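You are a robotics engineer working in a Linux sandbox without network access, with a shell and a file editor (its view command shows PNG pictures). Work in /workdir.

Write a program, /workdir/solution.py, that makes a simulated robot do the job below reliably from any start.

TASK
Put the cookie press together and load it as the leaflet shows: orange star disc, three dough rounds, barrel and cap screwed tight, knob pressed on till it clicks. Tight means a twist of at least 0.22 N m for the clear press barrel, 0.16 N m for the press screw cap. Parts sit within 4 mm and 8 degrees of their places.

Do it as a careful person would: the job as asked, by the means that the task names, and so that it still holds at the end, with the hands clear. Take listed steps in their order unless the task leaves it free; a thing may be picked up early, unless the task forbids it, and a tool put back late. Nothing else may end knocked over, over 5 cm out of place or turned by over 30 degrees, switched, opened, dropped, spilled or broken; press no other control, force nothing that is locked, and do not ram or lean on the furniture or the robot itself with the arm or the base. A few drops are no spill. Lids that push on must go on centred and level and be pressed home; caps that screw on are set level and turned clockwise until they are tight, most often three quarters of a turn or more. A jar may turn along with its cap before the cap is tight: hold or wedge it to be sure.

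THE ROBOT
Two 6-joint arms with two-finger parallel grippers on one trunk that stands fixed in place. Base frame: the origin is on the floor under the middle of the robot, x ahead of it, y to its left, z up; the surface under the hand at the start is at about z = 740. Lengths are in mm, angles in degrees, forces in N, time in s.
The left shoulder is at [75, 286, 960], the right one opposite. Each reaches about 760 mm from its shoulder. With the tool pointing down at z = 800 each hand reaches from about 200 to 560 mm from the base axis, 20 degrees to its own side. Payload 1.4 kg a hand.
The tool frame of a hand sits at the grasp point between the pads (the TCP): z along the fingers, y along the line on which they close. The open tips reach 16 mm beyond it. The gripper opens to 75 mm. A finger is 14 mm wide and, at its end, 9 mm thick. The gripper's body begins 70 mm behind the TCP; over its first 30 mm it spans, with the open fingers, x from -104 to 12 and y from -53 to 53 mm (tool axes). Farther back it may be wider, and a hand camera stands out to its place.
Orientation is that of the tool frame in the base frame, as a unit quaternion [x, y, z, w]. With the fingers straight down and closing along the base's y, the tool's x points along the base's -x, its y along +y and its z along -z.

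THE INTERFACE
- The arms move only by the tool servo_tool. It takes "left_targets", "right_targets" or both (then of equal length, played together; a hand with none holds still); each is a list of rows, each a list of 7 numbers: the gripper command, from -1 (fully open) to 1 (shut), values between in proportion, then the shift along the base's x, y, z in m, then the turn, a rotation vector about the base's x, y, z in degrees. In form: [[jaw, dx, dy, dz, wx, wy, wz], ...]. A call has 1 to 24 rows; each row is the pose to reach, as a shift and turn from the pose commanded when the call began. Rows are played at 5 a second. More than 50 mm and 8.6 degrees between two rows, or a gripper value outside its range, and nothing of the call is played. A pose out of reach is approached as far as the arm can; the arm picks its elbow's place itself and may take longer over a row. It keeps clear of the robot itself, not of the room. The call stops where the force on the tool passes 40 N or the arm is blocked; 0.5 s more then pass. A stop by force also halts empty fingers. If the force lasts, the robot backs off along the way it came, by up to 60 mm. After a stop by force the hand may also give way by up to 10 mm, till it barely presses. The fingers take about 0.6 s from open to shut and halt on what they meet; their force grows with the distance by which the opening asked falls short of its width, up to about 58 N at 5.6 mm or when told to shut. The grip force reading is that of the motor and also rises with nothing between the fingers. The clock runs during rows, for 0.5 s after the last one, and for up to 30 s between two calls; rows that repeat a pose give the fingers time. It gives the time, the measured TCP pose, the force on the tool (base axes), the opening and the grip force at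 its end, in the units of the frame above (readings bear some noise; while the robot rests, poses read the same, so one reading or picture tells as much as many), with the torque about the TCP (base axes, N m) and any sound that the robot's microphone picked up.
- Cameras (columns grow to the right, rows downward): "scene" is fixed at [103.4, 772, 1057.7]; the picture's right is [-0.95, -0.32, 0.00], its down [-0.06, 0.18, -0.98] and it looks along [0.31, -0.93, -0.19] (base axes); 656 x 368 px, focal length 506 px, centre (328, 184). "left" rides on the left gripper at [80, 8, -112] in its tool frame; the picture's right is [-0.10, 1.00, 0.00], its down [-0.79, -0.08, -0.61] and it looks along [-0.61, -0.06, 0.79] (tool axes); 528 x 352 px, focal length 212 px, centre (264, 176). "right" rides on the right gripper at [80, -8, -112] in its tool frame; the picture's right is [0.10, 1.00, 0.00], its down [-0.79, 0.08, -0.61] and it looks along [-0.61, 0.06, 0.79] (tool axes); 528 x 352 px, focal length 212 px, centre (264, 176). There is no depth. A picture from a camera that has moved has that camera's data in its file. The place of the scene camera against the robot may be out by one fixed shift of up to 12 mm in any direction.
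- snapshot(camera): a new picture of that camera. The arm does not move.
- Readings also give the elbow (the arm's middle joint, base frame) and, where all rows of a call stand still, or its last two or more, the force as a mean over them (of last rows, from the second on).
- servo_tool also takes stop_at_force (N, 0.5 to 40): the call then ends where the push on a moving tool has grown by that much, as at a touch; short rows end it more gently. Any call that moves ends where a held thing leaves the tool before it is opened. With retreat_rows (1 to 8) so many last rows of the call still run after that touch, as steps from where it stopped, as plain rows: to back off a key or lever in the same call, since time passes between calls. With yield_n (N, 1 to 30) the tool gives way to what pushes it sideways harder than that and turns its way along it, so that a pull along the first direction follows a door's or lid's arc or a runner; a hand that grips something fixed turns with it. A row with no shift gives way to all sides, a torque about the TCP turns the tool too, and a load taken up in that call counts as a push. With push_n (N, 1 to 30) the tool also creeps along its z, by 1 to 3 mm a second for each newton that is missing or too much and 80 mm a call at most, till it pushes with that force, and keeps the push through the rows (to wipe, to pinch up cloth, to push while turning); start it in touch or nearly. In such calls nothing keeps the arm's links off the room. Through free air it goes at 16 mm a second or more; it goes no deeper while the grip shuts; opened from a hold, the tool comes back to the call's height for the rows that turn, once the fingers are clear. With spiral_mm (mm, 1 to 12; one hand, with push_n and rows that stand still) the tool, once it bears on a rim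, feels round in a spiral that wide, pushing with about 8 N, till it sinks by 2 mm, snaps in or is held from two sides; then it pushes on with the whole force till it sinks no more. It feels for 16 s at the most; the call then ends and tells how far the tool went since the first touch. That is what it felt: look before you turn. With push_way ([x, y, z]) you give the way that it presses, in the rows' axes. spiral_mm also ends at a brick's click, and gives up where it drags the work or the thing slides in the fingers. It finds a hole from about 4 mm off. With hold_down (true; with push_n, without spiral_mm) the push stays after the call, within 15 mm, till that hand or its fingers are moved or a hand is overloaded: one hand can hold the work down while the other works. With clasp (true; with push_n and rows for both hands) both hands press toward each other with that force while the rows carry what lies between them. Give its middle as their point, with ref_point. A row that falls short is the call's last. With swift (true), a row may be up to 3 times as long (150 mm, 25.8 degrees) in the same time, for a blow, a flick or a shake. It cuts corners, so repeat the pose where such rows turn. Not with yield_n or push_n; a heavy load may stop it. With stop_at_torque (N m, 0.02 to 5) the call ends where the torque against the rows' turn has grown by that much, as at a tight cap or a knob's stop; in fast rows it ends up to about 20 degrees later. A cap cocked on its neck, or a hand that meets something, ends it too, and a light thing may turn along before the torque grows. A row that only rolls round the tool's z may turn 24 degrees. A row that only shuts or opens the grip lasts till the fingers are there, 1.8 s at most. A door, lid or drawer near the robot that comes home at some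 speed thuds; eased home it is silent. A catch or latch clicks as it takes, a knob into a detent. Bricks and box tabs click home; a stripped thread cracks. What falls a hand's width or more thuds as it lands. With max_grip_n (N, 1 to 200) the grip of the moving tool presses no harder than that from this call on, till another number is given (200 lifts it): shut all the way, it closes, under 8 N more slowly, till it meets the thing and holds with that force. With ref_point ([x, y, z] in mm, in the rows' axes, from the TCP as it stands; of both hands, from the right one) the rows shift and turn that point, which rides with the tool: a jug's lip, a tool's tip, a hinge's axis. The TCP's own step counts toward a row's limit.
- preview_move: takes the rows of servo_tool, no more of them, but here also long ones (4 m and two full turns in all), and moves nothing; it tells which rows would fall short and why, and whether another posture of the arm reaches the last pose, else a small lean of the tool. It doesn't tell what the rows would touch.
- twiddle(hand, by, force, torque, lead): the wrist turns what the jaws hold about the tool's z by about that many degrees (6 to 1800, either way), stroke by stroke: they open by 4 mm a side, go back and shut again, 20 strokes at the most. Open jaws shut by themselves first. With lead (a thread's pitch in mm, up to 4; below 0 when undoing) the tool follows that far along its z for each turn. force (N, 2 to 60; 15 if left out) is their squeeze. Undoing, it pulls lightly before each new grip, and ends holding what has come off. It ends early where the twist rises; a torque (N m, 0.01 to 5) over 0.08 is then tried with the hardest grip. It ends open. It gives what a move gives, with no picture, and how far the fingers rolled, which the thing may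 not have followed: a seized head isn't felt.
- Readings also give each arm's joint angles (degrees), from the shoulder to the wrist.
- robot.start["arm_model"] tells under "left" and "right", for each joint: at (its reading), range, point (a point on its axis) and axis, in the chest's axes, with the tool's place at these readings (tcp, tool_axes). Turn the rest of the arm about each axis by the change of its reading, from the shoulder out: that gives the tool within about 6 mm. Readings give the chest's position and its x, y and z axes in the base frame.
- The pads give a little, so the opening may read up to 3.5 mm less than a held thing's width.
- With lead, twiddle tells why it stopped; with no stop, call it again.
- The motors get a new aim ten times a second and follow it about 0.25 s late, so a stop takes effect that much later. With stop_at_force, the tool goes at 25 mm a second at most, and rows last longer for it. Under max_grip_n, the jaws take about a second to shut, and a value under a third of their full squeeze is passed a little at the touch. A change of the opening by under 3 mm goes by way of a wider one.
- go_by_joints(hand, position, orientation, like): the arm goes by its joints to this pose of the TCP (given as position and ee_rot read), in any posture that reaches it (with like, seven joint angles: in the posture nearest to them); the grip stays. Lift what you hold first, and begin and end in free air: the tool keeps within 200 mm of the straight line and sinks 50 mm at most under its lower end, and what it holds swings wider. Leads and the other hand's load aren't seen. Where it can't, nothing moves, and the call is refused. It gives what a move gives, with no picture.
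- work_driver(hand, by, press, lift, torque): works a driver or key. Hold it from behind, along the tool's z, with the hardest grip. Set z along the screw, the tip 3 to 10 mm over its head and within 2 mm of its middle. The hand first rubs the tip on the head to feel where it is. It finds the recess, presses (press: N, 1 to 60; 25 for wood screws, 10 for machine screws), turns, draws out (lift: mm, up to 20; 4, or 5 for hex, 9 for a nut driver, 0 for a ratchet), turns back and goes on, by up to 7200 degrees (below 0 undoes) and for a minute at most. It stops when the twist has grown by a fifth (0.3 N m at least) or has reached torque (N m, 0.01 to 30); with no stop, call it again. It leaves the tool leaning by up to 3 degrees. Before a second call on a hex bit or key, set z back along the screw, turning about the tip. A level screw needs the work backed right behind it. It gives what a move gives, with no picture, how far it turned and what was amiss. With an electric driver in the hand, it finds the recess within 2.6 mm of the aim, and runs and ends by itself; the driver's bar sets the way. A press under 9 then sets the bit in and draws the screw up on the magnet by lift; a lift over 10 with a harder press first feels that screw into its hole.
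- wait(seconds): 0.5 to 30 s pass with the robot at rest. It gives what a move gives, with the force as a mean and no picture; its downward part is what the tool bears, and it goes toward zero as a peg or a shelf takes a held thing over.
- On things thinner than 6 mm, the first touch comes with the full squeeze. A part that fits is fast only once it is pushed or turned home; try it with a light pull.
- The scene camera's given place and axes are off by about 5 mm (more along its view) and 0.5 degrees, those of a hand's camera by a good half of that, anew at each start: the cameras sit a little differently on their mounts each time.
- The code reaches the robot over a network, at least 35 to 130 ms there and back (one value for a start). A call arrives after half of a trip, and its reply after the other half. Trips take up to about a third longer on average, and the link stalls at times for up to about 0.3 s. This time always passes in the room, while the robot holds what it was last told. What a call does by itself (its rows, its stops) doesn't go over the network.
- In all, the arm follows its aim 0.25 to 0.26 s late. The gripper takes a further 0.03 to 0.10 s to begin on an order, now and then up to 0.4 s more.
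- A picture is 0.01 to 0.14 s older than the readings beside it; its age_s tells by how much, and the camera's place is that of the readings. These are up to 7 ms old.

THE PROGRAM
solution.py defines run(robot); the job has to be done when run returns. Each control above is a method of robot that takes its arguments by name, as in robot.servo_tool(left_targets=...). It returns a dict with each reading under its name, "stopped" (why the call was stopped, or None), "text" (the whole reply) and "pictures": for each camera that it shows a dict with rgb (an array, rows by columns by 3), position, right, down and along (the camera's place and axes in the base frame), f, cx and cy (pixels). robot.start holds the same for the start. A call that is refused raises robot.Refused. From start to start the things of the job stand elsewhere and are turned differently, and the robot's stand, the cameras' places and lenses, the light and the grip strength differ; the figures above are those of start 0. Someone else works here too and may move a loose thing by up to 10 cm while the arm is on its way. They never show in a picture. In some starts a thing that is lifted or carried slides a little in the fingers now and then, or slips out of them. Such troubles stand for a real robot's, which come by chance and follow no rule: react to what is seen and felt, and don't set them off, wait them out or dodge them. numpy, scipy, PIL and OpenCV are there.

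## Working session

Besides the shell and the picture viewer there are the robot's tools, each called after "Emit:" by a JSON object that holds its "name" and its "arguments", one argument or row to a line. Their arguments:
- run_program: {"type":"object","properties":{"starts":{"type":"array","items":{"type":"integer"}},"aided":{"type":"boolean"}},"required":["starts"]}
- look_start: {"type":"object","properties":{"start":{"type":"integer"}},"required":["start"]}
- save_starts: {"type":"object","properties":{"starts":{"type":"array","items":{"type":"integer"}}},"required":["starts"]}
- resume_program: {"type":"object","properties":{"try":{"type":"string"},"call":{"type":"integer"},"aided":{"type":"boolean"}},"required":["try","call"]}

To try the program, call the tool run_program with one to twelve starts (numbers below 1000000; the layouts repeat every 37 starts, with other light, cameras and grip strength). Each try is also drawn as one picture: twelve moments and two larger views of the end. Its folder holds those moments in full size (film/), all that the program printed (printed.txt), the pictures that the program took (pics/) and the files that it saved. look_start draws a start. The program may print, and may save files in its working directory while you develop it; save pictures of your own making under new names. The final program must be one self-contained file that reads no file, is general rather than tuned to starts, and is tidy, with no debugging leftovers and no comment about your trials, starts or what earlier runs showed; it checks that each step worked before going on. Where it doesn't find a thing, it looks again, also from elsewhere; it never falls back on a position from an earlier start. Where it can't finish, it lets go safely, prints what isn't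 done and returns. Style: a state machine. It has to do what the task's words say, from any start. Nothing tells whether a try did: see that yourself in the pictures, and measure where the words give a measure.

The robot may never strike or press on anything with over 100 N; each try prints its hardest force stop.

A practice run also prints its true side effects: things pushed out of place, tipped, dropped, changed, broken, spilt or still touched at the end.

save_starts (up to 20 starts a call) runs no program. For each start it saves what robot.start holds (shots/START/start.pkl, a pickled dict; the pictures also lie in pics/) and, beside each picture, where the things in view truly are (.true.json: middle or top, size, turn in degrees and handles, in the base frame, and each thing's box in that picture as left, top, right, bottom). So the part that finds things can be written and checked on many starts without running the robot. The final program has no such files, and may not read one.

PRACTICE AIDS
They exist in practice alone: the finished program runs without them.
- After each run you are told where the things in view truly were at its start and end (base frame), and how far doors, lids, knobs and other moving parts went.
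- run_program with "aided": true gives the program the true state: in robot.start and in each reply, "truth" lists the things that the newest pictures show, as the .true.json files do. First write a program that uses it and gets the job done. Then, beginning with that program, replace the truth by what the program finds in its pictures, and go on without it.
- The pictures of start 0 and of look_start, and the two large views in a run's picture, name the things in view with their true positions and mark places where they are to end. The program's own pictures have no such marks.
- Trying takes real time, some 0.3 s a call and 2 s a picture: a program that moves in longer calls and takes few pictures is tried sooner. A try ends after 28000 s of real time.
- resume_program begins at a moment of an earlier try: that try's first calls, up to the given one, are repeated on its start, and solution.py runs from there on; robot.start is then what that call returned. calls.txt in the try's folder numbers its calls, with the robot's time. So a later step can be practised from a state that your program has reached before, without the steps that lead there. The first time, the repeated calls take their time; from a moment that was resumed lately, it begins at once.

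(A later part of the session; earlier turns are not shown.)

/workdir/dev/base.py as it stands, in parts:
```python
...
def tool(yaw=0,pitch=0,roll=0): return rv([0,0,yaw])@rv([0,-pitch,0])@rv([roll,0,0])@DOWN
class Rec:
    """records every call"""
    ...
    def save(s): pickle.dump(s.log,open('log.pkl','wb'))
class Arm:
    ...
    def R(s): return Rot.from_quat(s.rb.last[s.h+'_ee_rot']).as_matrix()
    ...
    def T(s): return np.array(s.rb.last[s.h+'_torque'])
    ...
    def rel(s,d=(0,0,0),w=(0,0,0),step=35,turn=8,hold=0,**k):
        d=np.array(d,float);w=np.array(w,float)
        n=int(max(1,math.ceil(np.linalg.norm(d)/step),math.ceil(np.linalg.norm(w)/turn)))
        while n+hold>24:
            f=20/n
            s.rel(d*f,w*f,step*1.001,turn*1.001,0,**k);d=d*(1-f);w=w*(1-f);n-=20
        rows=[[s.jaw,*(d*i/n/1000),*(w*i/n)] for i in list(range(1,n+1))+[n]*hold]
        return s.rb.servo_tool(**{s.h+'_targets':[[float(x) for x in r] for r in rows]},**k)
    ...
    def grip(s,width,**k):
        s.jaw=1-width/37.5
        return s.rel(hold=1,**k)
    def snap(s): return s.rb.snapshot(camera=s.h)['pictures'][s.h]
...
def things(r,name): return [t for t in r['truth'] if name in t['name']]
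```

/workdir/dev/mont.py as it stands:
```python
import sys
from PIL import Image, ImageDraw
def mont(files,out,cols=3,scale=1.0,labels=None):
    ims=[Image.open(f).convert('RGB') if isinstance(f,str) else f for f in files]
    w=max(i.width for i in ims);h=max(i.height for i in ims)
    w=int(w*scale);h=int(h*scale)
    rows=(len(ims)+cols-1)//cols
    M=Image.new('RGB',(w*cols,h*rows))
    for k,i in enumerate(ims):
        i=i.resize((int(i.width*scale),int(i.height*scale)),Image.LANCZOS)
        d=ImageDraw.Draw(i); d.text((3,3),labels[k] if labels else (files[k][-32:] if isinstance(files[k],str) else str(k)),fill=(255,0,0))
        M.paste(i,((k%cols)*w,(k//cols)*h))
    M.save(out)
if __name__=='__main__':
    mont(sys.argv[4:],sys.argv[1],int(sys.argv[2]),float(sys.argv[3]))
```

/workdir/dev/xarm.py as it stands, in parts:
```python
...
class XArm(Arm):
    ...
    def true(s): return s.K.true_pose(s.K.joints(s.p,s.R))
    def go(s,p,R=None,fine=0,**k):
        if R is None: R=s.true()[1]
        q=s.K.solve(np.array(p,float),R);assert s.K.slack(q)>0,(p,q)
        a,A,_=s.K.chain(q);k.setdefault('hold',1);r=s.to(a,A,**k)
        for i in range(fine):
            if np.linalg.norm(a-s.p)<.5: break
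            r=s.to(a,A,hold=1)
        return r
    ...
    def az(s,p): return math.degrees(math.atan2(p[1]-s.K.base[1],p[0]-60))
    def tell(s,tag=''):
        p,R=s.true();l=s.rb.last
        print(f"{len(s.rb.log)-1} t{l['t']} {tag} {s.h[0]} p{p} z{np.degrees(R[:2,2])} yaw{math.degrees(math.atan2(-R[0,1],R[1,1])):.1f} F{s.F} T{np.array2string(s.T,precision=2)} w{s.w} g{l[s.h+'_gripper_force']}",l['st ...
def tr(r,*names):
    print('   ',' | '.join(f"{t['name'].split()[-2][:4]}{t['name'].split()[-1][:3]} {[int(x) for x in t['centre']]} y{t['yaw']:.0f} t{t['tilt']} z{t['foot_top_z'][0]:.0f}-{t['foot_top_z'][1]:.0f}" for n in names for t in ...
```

Emit:
{"name": "resume_program", "arguments": {
  "try": "008_start0",
  "call": 65,
  "aided": true
}}

```text
start 0: the program ran to its end; ended at 147 s after 50 calls; force stops 0; side effects: press barrel is still touched; picture: runs/009_start0/film.png
truly, at the start (base frame, mm): press foot ring middle [264.0, -4.0, 752.0], turned -59.0 degrees; orange star disc middle [335.0, 92.0, 760.0], turned -90.0 degrees; cocoa dough round middle [421.0, -8.0, 752.0], turned 149.0 degrees; vanilla dough round middle [561.0, 133.0, 752.0], turned -63.0 degrees; cocoa dough round middle [279.0, -217.0, 752.0], turned 153.0 degrees; press plunger middle [548.0, -55.0, 785.0], turned 136.0 degrees; clear press barrel middle [401.0, -227.0, 787.0], turned -16.0 degrees; press screw cap middle [539.0, -134.0, 748.0], turned -99.0 degrees; red press knob middle [364.0, 168.0, 754.0], turned 154.0 degrees; yellow flower disc middle [255.0, 92.0, 760.0], turned -90.0 degrees; small white board middle [363.0, -136.0, 743.0], turned -90.0 degrees; wooden disc rest middle [335.0, 92.0, 749.0], turned -90.0 degrees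; blue clover disc middle [415.0, 91.0, 760.0], turned -90.0 degrees; clear square lid middle [333.0, -422.0, 760.0], turned -90.0 degrees; brown carton middle [288.0, 364.0, 754.0], turned -86.0 degrees; yellow carton middle [398.0, 364.0, 754.0], turned -95.0 degrees
truly, at the end (base frame, mm): press foot ring middle [248.0, -34.0, 752.0], turned 75.0 degrees; orange star disc middle [248.0, -33.0, 750.0], turned 13.0 degrees; cocoa dough round middle [421.0, -8.0, 752.0], turned 149.0 degrees; vanilla dough round middle [561.0, 133.0, 752.0], turned -63.0 degrees; cocoa dough round middle [279.0, -217.0, 752.0], turned 153.0 degrees; press plunger middle [548.0, -55.0, 785.0], turned 136.0 degrees; clear press barrel middle [248.0, -34.0, 800.0], turned 38.0 degrees; press screw cap middle [539.0, -134.0, 748.0], turned -99.0 degrees; red press knob middle [364.0, 168.0, 754.0], turned 154.0 degrees; yellow flower disc middle [255.0, 92.0, 760.0], turned -90.0 degrees; wooden disc rest middle [335.0, 92.0, 749.0], turned -90.0 degrees; small white board middle [363.0, -136.0, 743.0], turned -90.0 degrees; brown carton middle [288.0, 364.0, 754.0], turned -86.0 degrees; blue clover disc middle [415.0, 91.0, 760.0], turned -90.0 degrees; yellow carton middle [398.0, 364.0, 754.0], turned -95.0 degrees; pink cookie mailer right inner wall middle [350.0, 473.0, 741.0], turned to -0.0 degrees (shut 90.0, open 0.0)
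truly, parts that move: pink cookie mailer right inner wall turns from 90 (shut) to 0 (open) degrees: -0 at the start, -0 to -0 on the way, -0 at the end
] z[0.5 1.3] yaw25.8 F[-0.5 -2.   9.7] T[-0.18  0.1   0.1 ] w46.7 g57.9  
    presbar [266, -9, 802] y-14 t2 z754-850 | footrin [267, -8, 753] y-72 t2 z740-766
28 t110.5 turn r p[262.3  -9.2 842.9] z[1.8 1.8] yaw-19.4 F[ 0.9  0.9 12.5] T[-0.33  0.13  0.09] w46.7 g57.7  
    presbar [265, -9, 802] y-59 t2 z753-851 | footrin [267, -8, 753] y-73 t2 z740-767
    presbar [267, -8, 801] y-59 t0 z753-848 | footrin [267, -8, 752] y-73 t0 z740-764
32 t117.4 grip r p[268.   -9.5 845. ] z[ 0.2 -0.2] yaw69.9 F[-0.4  0.6  0.6] T[ 0.01 -0.02  0.02] w46.6 g58.1  
    presbar [268, -8, 801] y-59 t1 z753-849 | footrin [267, -8, 752] y-72 t1 z740-765
34 t120.3 turn r p[266.9 -10.1 843.7] z[0.8 0.9] yaw25.6 F[ 1.2  0.9 10.4] T[-0.26  0.08  0.1 ] w46.6 g57.4  
    presbar [267, -9, 801] y-103 t1 z753-849 | footrin [267, -8, 752] y-74 t1 z740-765
35 t122.1 turn r p[266.3 -17.7 843.5] z[2.2 0.2] yaw-19.2 F[ 2.4 -1.8 12. ] T[-0.36  0.19  0.13] w46.5 g57.5  
    presbar [269, -19, 801] y-148 t2 z753-850 | footrin [270, -19, 753] y-112 t2 z740-766
    presbar [270, -19, 800] y-148 t0 z753-848 | footrin [270, -19, 752] y-112 t0 z740-764
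39 t129.1 grip r p[270.3 -20.  843.8] z[ 0.1 -0.2] yaw69.9 F[ 0.1 -0.1 -0.2] T[-0.03  0.01 -0.01] w46.4 g57.6  
    presbar [270, -19, 801] y-148 t0 z753-848 | footrin [271, -19, 752] y-112 t0 z740-764
41 t132.4 turn r p[264.9 -25.6 842.8] z[-0.1 -0.2] yaw26.2 F[ 0.3 -0.9 10. ] T[-0.08  0.13  0.07] w46.4 g57.5  
    presbar [266, -26, 801] y169 t0 z753-848 | footrin [266, -26, 752] y-155 t0 z740-764
42 t134.1 turn r p[258.3 -25.8 842.6] z[-0.2  0.2] yaw-18.4 F[ 2.8  0.5 12.5] T[-0.44  0.31  0.18] w46.4 g58.1  
    presbar [259, -27, 801] y124 t0 z753-848 | footrin [259, -27, 752] y161 t0 z740-764
    presbar [260, -26, 800] y125 t0 z753-848 | footrin [260, -26, 752] y162 t0 z740-764
46 t140.6 grip r p[259.9 -27.8 843.6] z[-0. -0.] yaw70.3 F[1.5 1.3 0.7] T[-0.05  0.    0.02] w46.4 g58.5  
    presbar [260, -26, 801] y126 t0 z753-848 | footrin [260, -25, 752] y162 t0 z740-764
48 t144.3 turn r p[253.3 -33.7 842.3] z[-0.1 -0.4] yaw26.2 F[-1.3 -4.8 11.2] T[-0.15  0.22  0.19] w46.4 g57.7  
    presbar [255, -34, 801] y82 t0 z753-848 | footrin [255, -34, 752] y119 t0 z740-764
49 t146.1 turn r p[247.7 -33.4 842.3] z[-0.5 -0.2] yaw-18.5 F[-1.  -1.8 12.7] T[-0.19 -0.12  0.07] w46.4 g58.3  
    presbar [247, -34, 800] y37 t0 z753-848 | footrin [247, -34, 752] y74 t0 z740-764
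    presbar [248, -34, 800] y38 t0 z753-848 | footrin [248, -34, 752] y75 t0 z740-764
```

```bash
cd /workdir && grep -A1 turn runs/009_start0/printed.txt | grep -v '^--' | head -16
```

```text
6 t73.7 turn r p[264.7  -9.6 845.2] z[1.2 0.8] yaw25.9 F[1.8 0.1 9.9] T[-0.22  0.1   0.05] w47.2 g58.3  
    presbar [265, -9, 804] y-106 t2 z756-852 | footrin [266, -8, 753] y-68 t2 z740-766
7 t75.4 turn r p[262.5 -10.3 845.1] z[2.  1.5] yaw-19.2 F[ 0.9 -0.2 11.1] T[-0.31  0.2   0.1 ] w47.2 g57.6  
    presbar [264, -10, 804] y-151 t3 z755-853 | footrin [266, -8, 753] y-68 t3 z740-767
13 t85.3 turn r p[264.4  -9.7 844.6] z[0.9 1.1] yaw26.0 F[ 3.2  2.7 10.1] T[-0.26  0.2   0.07] w46.6 g58.4  
    presbar [265, -9, 803] y164 t2 z755-852 | footrin [266, -8, 753] y-69 t1 z740-766
14 t87.1 turn r p[262.7  -9.9 844.4] z[1.7 1.4] yaw-18.8 F[ 1.2 -0.7 11.3] T[-0.34  0.12  0.03] w46.6 g58.6  
    presbar [264, -10, 803] y119 t2 z755-852 | footrin [265, -8, 753] y-69 t2 z740-767
20 t97.0 turn r p[266.5  -9.5 844.8] z[1.4 0.8] yaw26.0 F[1.2 0.4 9.1] T[-0.28  0.08  0.12] w47.0 g57.9  
    presbar [266, -10, 803] y76 t1 z754-851 | footrin [266, -9, 753] y-70 t1 z740-766
21 t98.7 turn r p[264.4 -10.6 844.7] z[2.1 1.2] yaw-19.2 F[ 1.7 -1.3 12.4] T[-0.42  0.18  0.06] w47.0 g57.3  
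    presbar [264, -10, 803] y30 t2 z754-851 | footrin [266, -9, 753] y-70 t2 z740-767
27 t108.7 turn r p[263.5 -10.4 842.9] z[0.5 1.3] yaw25.8 F[-0.5 -2.   9.7] T[-0.18  0.1   0.1 ] w46.7 g57.9  
    presbar [266, -9, 802] y-14 t2 z754-850 | footrin [267, -8, 753] y-72 t2 z740-766
28 t110.5 turn r p[262.3  -9.2 842.9] z[1.8 1.8] yaw-19.4 F[ 0.9  0.9 12.5] T[-0.33  0.13  0.09] w46.7 g57.7  
    presbar [265, -9, 802] y-59 t2 z753-851 | footrin [267, -8, 753] y-73 t2 z740-767
```

```bash
cd /workdir && tail -1 runs/009_start0/calls.txt; cat > solution.py <<'E'
import sys; sys.path.insert(0,'/workdir/dev')
from xarm import *
def run(robot):
    rb=Rec(robot);L=XArm(rb,'left');R=XArm(rb,'right')
    def S(): 
        r=rb.last;tr(r,'barrel','ring');return things(r,'barrel')[0],things(r,'ring')[0]
    try:
        b,g=S()
        c=np.array(b['centre'][:2])+[1,-1]
        R.go([*c,843],tool(70),fine=1,turn=8);R.grip(0);R.tell('grip')
        R.rel([0,0,80]);c=np.array([370,-100.]);az=L.az(c)
        R.go([*c,925],tool(az+180-60),fine=2);R.tell('lifted');rb.snapshot(camera='right');b,g=S()
        g=np.array(g['centre']);T=tool(az,80);d=T[:,2]
        L.grip(75);L.go([330,200,900],tool(-20,30));L.go(g-d*70,T,fine=1);L.tell('pre');L.snap()
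        L.go(g-d*5,T,fine=3);L.tell('at ring');L.snap();L.grip(0);L.tell('grip');R.tell();rb.snapshot(camera='scene');R.snap();S()
        for k in range(14):
            r=R.rel(w=[0,0,-3],hold=2);R.tell('turn');b,g=S();print('      rel',(b['yaw']-g['yaw']+180)%360-180,L.F,L.T)
    finally: rb.save()
E
```

```text
115 147.2 s servo_tool
```

Emit:
{"name": "resume_program", "arguments": {
  "try": "009_start0",
  "call": 115,
  "aided": true
}}

```text
start 0: the program ran to its end; ended at 186 s after 35 calls; force stops 0; side effects: press foot is still touched; press barrel is still touched; picture: runs/010_start0/film.png
truly, at the start (base frame, mm): press foot ring middle [264.0, -4.0, 752.0], turned -59.0 degrees; orange star disc middle [335.0, 92.0, 760.0], turned -90.0 degrees; cocoa dough round middle [421.0, -8.0, 752.0], turned 149.0 degrees; vanilla dough round middle [561.0, 133.0, 752.0], turned -63.0 degrees; cocoa dough round middle [279.0, -217.0, 752.0], turned 153.0 degrees; press plunger middle [548.0, -55.0, 785.0], turned 136.0 degrees; clear press barrel middle [401.0, -227.0, 787.0], turned -16.0 degrees; press screw cap middle [539.0, -134.0, 748.0], turned -99.0 degrees; red press knob middle [364.0, 168.0, 754.0], turned 154.0 degrees; yellow flower disc middle [255.0, 92.0, 760.0], turned -90.0 degrees; small white board middle [363.0, -136.0, 743.0], turned -90.0 degrees; wooden disc rest middle [335.0, 92.0, 749.0], turned -90.0 degrees; blue clover disc middle [415.0, 91.0, 760.0], turned -90.0 degrees; clear square lid middle [333.0, -422.0, 760.0], turned -90.0 degrees; brown carton middle [288.0, 364.0, 754.0], turned -86.0 degrees; yellow carton middle [398.0, 364.0, 754.0], turned -95.0 degrees
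truly, at the end (base frame, mm): press foot ring middle [358.0, -99.0, 833.0], turned 47.0 degrees; orange star disc middle [358.0, -99.0, 831.0], turned -14.0 degrees; cocoa dough round middle [421.0, -8.0, 752.0], turned 149.0 degrees; vanilla dough round middle [561.0, 133.0, 752.0], turned -63.0 degrees; cocoa dough round middle [279.0, -217.0, 752.0], turned 153.0 degrees; press plunger middle [548.0, -55.0, 785.0], turned 136.0 degrees; clear press barrel middle [356.0, -100.0, 881.0], turned 7.0 degrees; press screw cap middle [539.0, -134.0, 748.0], turned -99.0 degrees; red press knob middle [364.0, 168.0, 754.0], turned 154.0 degrees; small white board middle [363.0, -136.0, 743.0], turned -90.0 degrees; wooden disc rest middle [335.0, 92.0, 749.0], turned -90.0 degrees; blue clover disc middle [415.0, 91.0, 760.0], turned -90.0 degrees; yellow flower disc middle [255.0, 92.0, 760.0], turned -90.0 degrees; clear square lid middle [333.0, -422.0, 760.0], turned -90.0 degrees; leaflet middle [761.0, 67.0, 873.0], turned -85.0 degrees; red divider strip middle [466.0, -527.0, 760.0], turned -90.0 degrees
truly, parts that move: pink cookie mailer right inner wall turns from 90 (shut) to 0 (open) degrees: -0 at the start, -0 to -0 on the way, -0 at the end
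 0.6 -0.8]
26 t175.2 turn r p[ 363.8 -102.1  924.9] z[-1.  -1.1] yaw59.6 F[-4.3 -1.6 -1.8] T[-0.05 -0.55  1.  ] w46.5 g58.0  
    presbar [361, -101, 882] y29 t1 z834-931 | footrin [361, -102, 834] y68 t1 z821-847
      rel -39.0 [ 2.4  0.2 -0.4] [ 0.1  0.7 -0.9]
27 t176.3 turn r p[ 363.3 -101.7  924.6] z[-1.1 -1.3] yaw57.6 F[-5.5 -0.4 -2.4] T[-0.05 -0.69  1.09] w46.5 g58.2  
    presbar [361, -100, 882] y27 t2 z834-931 | footrin [360, -101, 834] y66 t2 z821-847
      rel -39.0 [ 2.4  1.7 -0.5] [ 0.1  0.9 -1.1]
28 t177.5 turn r p[ 362.5 -100.6  923.6] z[-1. -1.] yaw54.7 F[-4.1  0.7 -2.5] T[ 0.01 -0.78  1.17] w46.5 g58.2  
    presbar [360, -99, 882] y24 t1 z833-930 | footrin [359, -100, 833] y63 t1 z820-846
      rel -39.0 [ 2.7  0.7 -0.9] [-0.1  1.1 -1.1]
29 t178.7 turn r p[362.6 -99.  923.5] z[-0.8 -0.9] yaw51.4 F[-4.2  0.3 -1.9] T[ 0.08 -0.91  1.1 ] w46.5 g57.6  
    presbar [360, -97, 881] y21 t1 z833-929 | footrin [360, -98, 833] y60 t1 z820-845
      rel -39.0 [ 5.   0.1 -0.1] [-0.2  1.2 -1.1]
30 t179.8 turn r p[361.2 -98.4 923.3] z[-0.7 -0.9] yaw48.8 F[-6.8 -0.8 -3.9] T[ 0.1  -0.99  1.16] w46.5 g57.9  
    presbar [360, -96, 881] y18 t0 z833-929 | footrin [360, -96, 833] y57 t0 z820-845
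      rel -39.0 [5.8 0.8 0.8] [-0.1  1.4 -1.1]
31 t181.0 turn r p[360.6 -99.  923.5] z[-0.8 -1. ] yaw46.1 F[-4.2  0.6 -1.9] T[ 0.06 -0.96  1.19] w46.5 g58.0  
    presbar [359, -96, 881] y15 t1 z833-929 | footrin [360, -96, 833] y55 t1 z820-845
      rel -40.0 [4.8 0.7 0.2] [-0.2  1.4 -1.2]
32 t182.2 turn r p[ 359.9 -100.5  923.4] z[-1. -1.] yaw43.3 F[-3.9  0.3 -1.8] T[ 0.05 -0.98  1.21] w46.5 g58.2  
    presbar [359, -98, 881] y12 t2 z833-929 | footrin [361, -97, 833] y52 t2 z819-846
      rel -40.0 [ 4.8  0.5 -0.9] [-0.2  1.4 -1.2]
33 t183.3 turn r p[ 359.4 -101.5  923.5] z[-1.3 -1. ] yaw41.5 F[-4.7  1.3 -2.2] T[ 0.14 -0.8   1.35] w46.5 g57.6  
    presbar [359, -98, 881] y10 t3 z832-930 | footrin [361, -97, 833] y50 t3 z819-847
      rel -40.0 [ 5.7  0.6 -0.2] [-0.2  1.3 -1.2]
34 t184.5 turn r p[ 357.9 -101.8  922.9] z[-1.5 -1.1] yaw39.9 F[-4.   1.7 -1.6] T[ 0.18 -1.    1.63] w46.5 g58.3  
    presbar [358, -99, 881] y8 t3 z832-930 | footrin [360, -98, 832] y48 t3 z819-846
      rel -40.0 [6.9 0.1 1.1] [-0.2  1.5 -1.5]
35 t185.6 turn r p[ 356.  -102.7  923.2] z[-1.7 -1.4] yaw38.1 F[-5.4  0.7 -2.1] T[ 0.18 -1.08  1.8 ] w46.5 g57.6  
    presbar [356, -100, 881] y7 t3 z832-930 | footrin [358, -99, 833] y47 t3 z819-846
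      rel -40.0 [7.1 0.3 0.4] [-0.2  1.6 -1.7]
```

```bash
cd /workdir && head -27 runs/010_start0/printed.txt | grep -v presbar; python3 dev/mont.py tmp/m.png 3 1.2 $(ls runs/010_start0/pics/*.png | tail -5) runs/010_start0/film/11*
```

```text
3 t152.2 grip r p[250.8 -34.9 843.6] z[0.1 0.2] yaw70.1 F[ 0.9 -0.4  0.1] T[-0.01  0.01 -0.02] w46.5 g58.7  
7 t156.8 lifted r p[370.5 -99.2 924.6] z[-0.1  0.1] yaw67.9 F[-0.5  0.1 -1. ] T[-0.03  0.01  0.01] w46.5 g57.6  
12 t163.0 pre l p[326.2 -41.4 844.5] z[ 34.6 -44.5] yaw-52.2 F[0.2 0.2 0.6] T[0.01 0.01 0.02] w74.5 g0.1  
17 t167.2 at ring l p[366.2 -92.3 834.5] z[ 34.6 -44.6] yaw-52.1 F[-0.2 -0.6 -0.8] T[-0.02 -0.04 -0.01] w74.5 g0.1  
19 t169.3 grip l p[367.  -91.6 834.4] z[ 34.8 -44.4] yaw-51.9 F[ 0.3 -0.3  1.3] T[ 0.01 -0.09  0.07] w57.0 g21.4  
19 t169.3  r p[370.2 -99.7 924.7] z[-0.2 -0. ] yaw67.8 F[ 0.1 -0.1 -0.4] T[-0.01  0.03 -0.01] w46.5 g58.1  
22 t170.5 turn r p[ 369.2 -100.8  924.7] z[-0.4 -0.1] yaw66.8 F[-0.2  0.1 -1.5] T[ 0.   -0.06  0.26] w46.5 g58.3  
      rel -37.0 [ 0.3 -0.4 -0.3] [ 0.   0.1 -0.1]
23 t171.7 turn r p[ 367.8 -101.9  925. ] z[-0.6 -0.5] yaw65.3 F[-0.6 -0.6 -0.4] T[-0.03 -0.07  0.42] w46.5 g57.2  
      rel -38.0 [ 0.6  0.2 -0.7] [ 0.   0.2 -0.3]
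24 t172.9 turn r p[ 366.2 -102.6  925.1] z[-0.8 -0.7] yaw63.5 F[-3.6 -1.7 -0.6] T[-0.02 -0.34  0.68] w46.5 g57.7  
      rel -39.0 [ 1.4  0.  -0.6] [ 0.1  0.5 -0.6]
25 t174.0 turn r p[ 365.3 -102.5  925.1] z[-0.8 -0.8] yaw61.8 F[-3.4 -0.6 -1.8] T[-0.08 -0.4   0.88] w46.5 g57.6  
      rel -39.0 [ 1.8 -1.   0.5] [ 0.1  0.6 -0.8]
26 t175.2 turn r p[ 363.8 -102.1  924.9] z[-1.  -1.1] yaw59.6 F[-4.3 -1.6 -1.8] T[-0.05 -0.55  1.  ] w46.5 g58.0  
      rel -39.0 [ 2.4  0.2 -0.4] [ 0.1  0.7 -0.9]
27 t176.3 turn r p[ 363.3 -101.7  924.6] z[-1.1 -1.3] yaw57.6 F[-5.5 -0.4 -2.4] T[-0.05 -0.69  1.09] w46.5 g58.2  
      rel -39.0 [ 2.4  1.7 -0.5] [ 0.1  0.9 -1.1]
```

View /workdir/tmp/m.png

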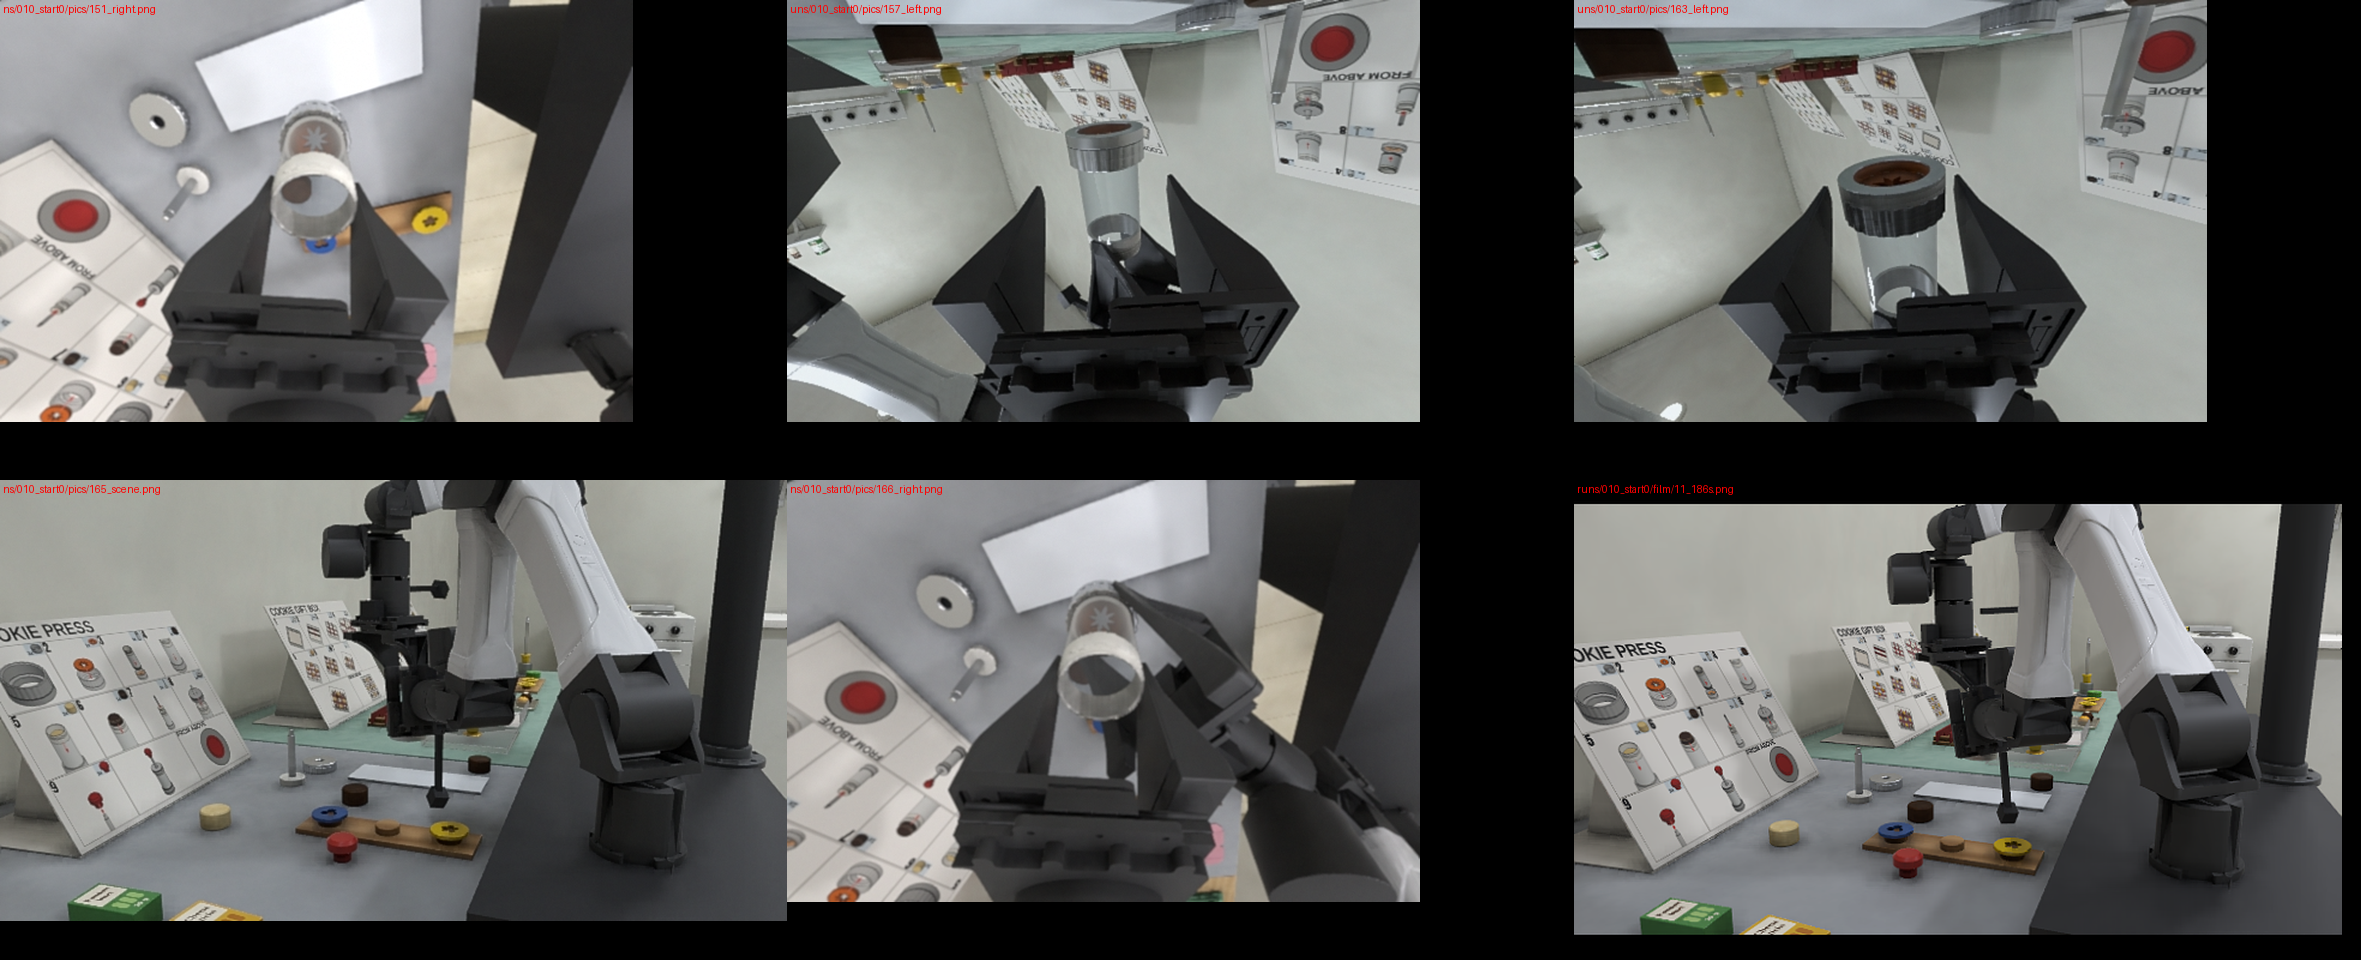

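```bash
cd /workdir && tail -12 runs/010_start0/calls.txt | head -3; cat >> dev/xarm.py <<'E'
def cen(r,n,k=0,near=None):
    T=things(r,n)
    if near is not None: T=sorted(T,key=lambda t:np.linalg.norm(np.array(t['centre'][:2])-near[:2]))
    return np.array(T[k]['centre'])
E
cat > solution.py <<'E'
import sys; sys.path.insert(0,'/workdir/dev')
from xarm import *
def run(robot):
    rb=Rec(robot);L=XArm(rb,'left');R=XArm(rb,'right')
    try:
        R.rel(w=[0,0,7],hold=2);R.tell();L.grip(75);tr(rb.last,'barrel','ring')
        p,T=L.true();L.go(p-T[:,2]*60);L.go([300,250,930],tool(-10,20))
        site=np.array([300,-40.]);T=tool(45)
        R.go([*site,900],T);R.go([*site,850],T,fine=1);R.rel([0,0,-15],stop_at_force=4,step=3);R.tell('down');R.grip(70);R.rel([0,0,60]);r=rb.snapshot(camera='right');tr(r,'barrel','ring')
        def load(A,name,c,yaw,pitch,zt,lift,force,opening,depth):
            T=tool(yaw,pitch);A.grip(opening)
            A.go([*c,930],T);A.go([*c,zt+30],T,fine=1);A.go([*c,zt],T,fine=2);A.snap();A.grip(0,max_grip_n=force);A.tell('grip '+name)
            A.go([*c,lift],T);T=tool(A.az(site),pitch);A.go([*site,lift],T,fine=1)
            for k in range(2):
                r=rb.snapshot(camera=A.h);b=cen(r,'barrel');o=sorted(things(r,name),key=lambda t:-t['centre'][2])[0]
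                d=b-o['centre'];d[2]=851-o['foot_top_z'][0];A.go(A.true()[0]+d,T,fine=3)
            A.tell('above');tr(rb.snapshot(camera=A.h),name,'barrel')
            A.rel([0,0,-depth],step=2,stop_at_force=4);A.tell('in');tr(rb.snapshot(camera=A.h),name,'barrel')
            A.grip(A.w+10);A.tell('open');A.go(np.r_[A.true()[0][:2],945],T);tr(rb.snapshot(camera=A.h),name,'barrel')
        load(R,'cocoa',(279,-217),20,0,770,910,15,60,11)
        R.go([300,-300,940],tool(0))
        load(L,'vanilla',(561,133),-18,20,768,910,15,60,9)
        L.go([300,250,930],tool(-10,20))
        load(R,'cocoa',(421,-8),39,5,770,910,15,60,11)
        load(R,'plunger',(548,-55),27,25,808,940,40,35,12)
    finally: rb.save()
E
```

```text
139 172.9 s servo_tool
140 174.0 s servo_tool
141 175.2 s servo_tool
```

Emit:
{"name": "resume_program", "arguments": {
  "try": "010_start0",
  "call": 139,
  "aided": true
}}

```text
start 0: the program crashed; ended at 246 s after 67 calls; force stops 0; side effects: none; picture: runs/011_start0/film.png
truly, at the start (base frame, mm): press foot ring middle [264.0, -4.0, 752.0], turned -59.0 degrees; orange star disc middle [335.0, 92.0, 760.0], turned -90.0 degrees; cocoa dough round middle [421.0, -8.0, 752.0], turned 149.0 degrees; vanilla dough round middle [561.0, 133.0, 752.0], turned -63.0 degrees; cocoa dough round middle [279.0, -217.0, 752.0], turned 153.0 degrees; press plunger middle [548.0, -55.0, 785.0], turned 136.0 degrees; clear press barrel middle [401.0, -227.0, 787.0], turned -16.0 degrees; press screw cap middle [539.0, -134.0, 748.0], turned -99.0 degrees; red press knob middle [364.0, 168.0, 754.0], turned 154.0 degrees; yellow flower disc middle [255.0, 92.0, 760.0], turned -90.0 degrees; small white board middle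 [363.0, -136.0, 743.0], turned -90.0 degrees; wooden disc rest middle [335.0, 92.0, 749.0], turned -90.0 degrees; blue clover disc middle [415.0, 91.0, 760.0], turned -90.0 degrees; clear square lid middle [333.0, -422.0, 760.0], turned -90.0 degrees; brown carton middle [288.0, 364.0, 754.0], turned -86.0 degrees; yellow carton middle [398.0, 364.0, 754.0], turned -95.0 degrees
truly, at the end (base frame, mm): press foot ring middle [301.0, -39.0, 752.0], turned 52.0 degrees; cocoa dough round middle [421.0, -8.0, 752.0], turned 149.0 degrees; vanilla dough round middle [300.0, -40.0, 789.0], turned -98.0 degrees; cocoa dough round middle [302.0, -39.0, 765.0], turned 180.0 degrees; press plunger middle [548.0, -55.0, 785.0], turned 136.0 degrees; clear press barrel middle [301.0, -39.0, 800.0], turned 14.0 degrees; press screw cap middle [539.0, -134.0, 748.0], turned -99.0 degrees; red press knob middle [364.0, 168.0, 754.0], turned 154.0 degrees; clear square lid middle [333.0, -422.0, 760.0], turned -90.0 degrees; yellow carton middle [398.0, 364.0, 754.0], turned -95.0 degrees; yellow flower disc middle [255.0, 92.0, 760.0], turned -90.0 degrees; wooden disc rest middle [335.0, 92.0, 749.0], turned -90.0 degrees; blue clover disc middle [415.0, 91.0, 760.0], turned -90.0 degrees; small white board middle [363.0, -136.0, 743.0], turned -90.0 degrees; green carton middle [508.0, 364.0, 754.0], turned -87.0 degrees; red divider strip middle [466.0, -527.0, 760.0], turned -90.0 degrees
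truly, parts that move: pink cookie mailer right inner wall turns from 90 (shut) to 0 (open) degrees: -0 at the start, -0 to -0 on the way, -0 at the end
   dougrou [421, -8, 752] y149 t0 z740-764 | dougrou [301, -39, 863] y179 t0 z851-875 | presbar [301, -39, 800] y14 t0 z753-848
32 t208.2 in r p[303.5 -38.6 881.4] z[-0.1  0.3] yaw47.3 F[ 2.4  2.5 -0.5] T[-0.04  0.   -0.02] w38.4 g11.8 stopped in row 2 (right hand): the force on the tool changed by as much as was asked; the commanded pose now lies on the row's line, as far along as the tool got {'stopped in row 2 (right hand)': "the force on the tool changed by as much as was asked; the commanded pose now lies on the row's line, as far along as the tool got"}
    dougrou [421, -8, 752] y149 t0 z740-764 | dougrou [302, -39, 863] y179 t0 z851-875 | presbar [301, -39, 800] y14 t0 z753-848
34 t209.4 open r p[303.9 -39.2 881.1] z[-0.1  0.3] yaw47.3 F[0.8 1.  0.9] T[ 0.02  0.01 -0.01] w48.4 g0.1  {'heard': 'thud'}
    dougrou [421, -8, 752] y149 t0 z740-764 | dougrou [302, -39, 765] y179 t0 z753-777 | presbar [301, -39, 800] y14 t0 z753-848
46 t225.0 grip vanilla l p[558.2 133.5 765.9] z[18.1 -5.9] yaw-18.0 F[-2.   0.5  0.2] T[-0.01 -0.02 -0.01] w38.7 g12.0  
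59 t238.3 above l p[300.6 -35.1 876.8] z[ 11.2 -15.8] yaw-54.8 F[ 0.  -0.6 -0.6] T[-0.04  0.05 -0.02] w38.7 g12.8  
    dougrou [301, -37, 862] y-100 t0 z850-874 | presbar [301, -39, 800] y14 t0 z753-848
61 t239.9 in l p[301.9 -37.5 873.7] z[ 11.6 -16.2] yaw-54.8 F[ 0.2 -0.4  0.8] T[0.04 0.01 0.01] w38.7 g12.3  
    dougrou [303, -40, 860] y-100 t1 z847-872 | presbar [301, -39, 800] y14 t0 z753-848
63 t241.1 open l p[302.1 -37.7 873.3] z[ 11.6 -16.4] yaw-54.8 F[ 0.7 -0.8  0.6] T[ 0.03  0.04 -0.02] w48.5 g0.1  
    dougrou [300, -40, 789] y-98 t0 z777-801 | presbar [301, -39, 800] y14 t0 z753-848
Traceback (most recent call last):
  File "solution.py", line 24, in run
    load(R,'cocoa',(421,-8),39,5,770,910,15,60,11)
    ~~~~^^^^^^^^^^^^^^^^^^^^^^^^^^^^^^^^^^^^^^^^^^
  File "solution.py", line 12, in load
    A.go([*c,930],T);A.go([*c,zt+30],T,fine=1);A.go([*c,zt],T,fine=2);A.snap();A.grip(0,max_grip_n=force);A.tell('grip '+name)
    ~~~~^^^^^^^^^^^^
  File "/workdir/dev/xarm.py", line 12, in go
    q=s.K.solve(np.array(p,float),R);assert s.K.slack(q)>0,(p,q)
                                            ^^^^^^^^^^^^^^
AssertionError: ([421, -8, 930], array([38.4, 59.4, 25.7, 90.3, 88.6,  1.6]))
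```

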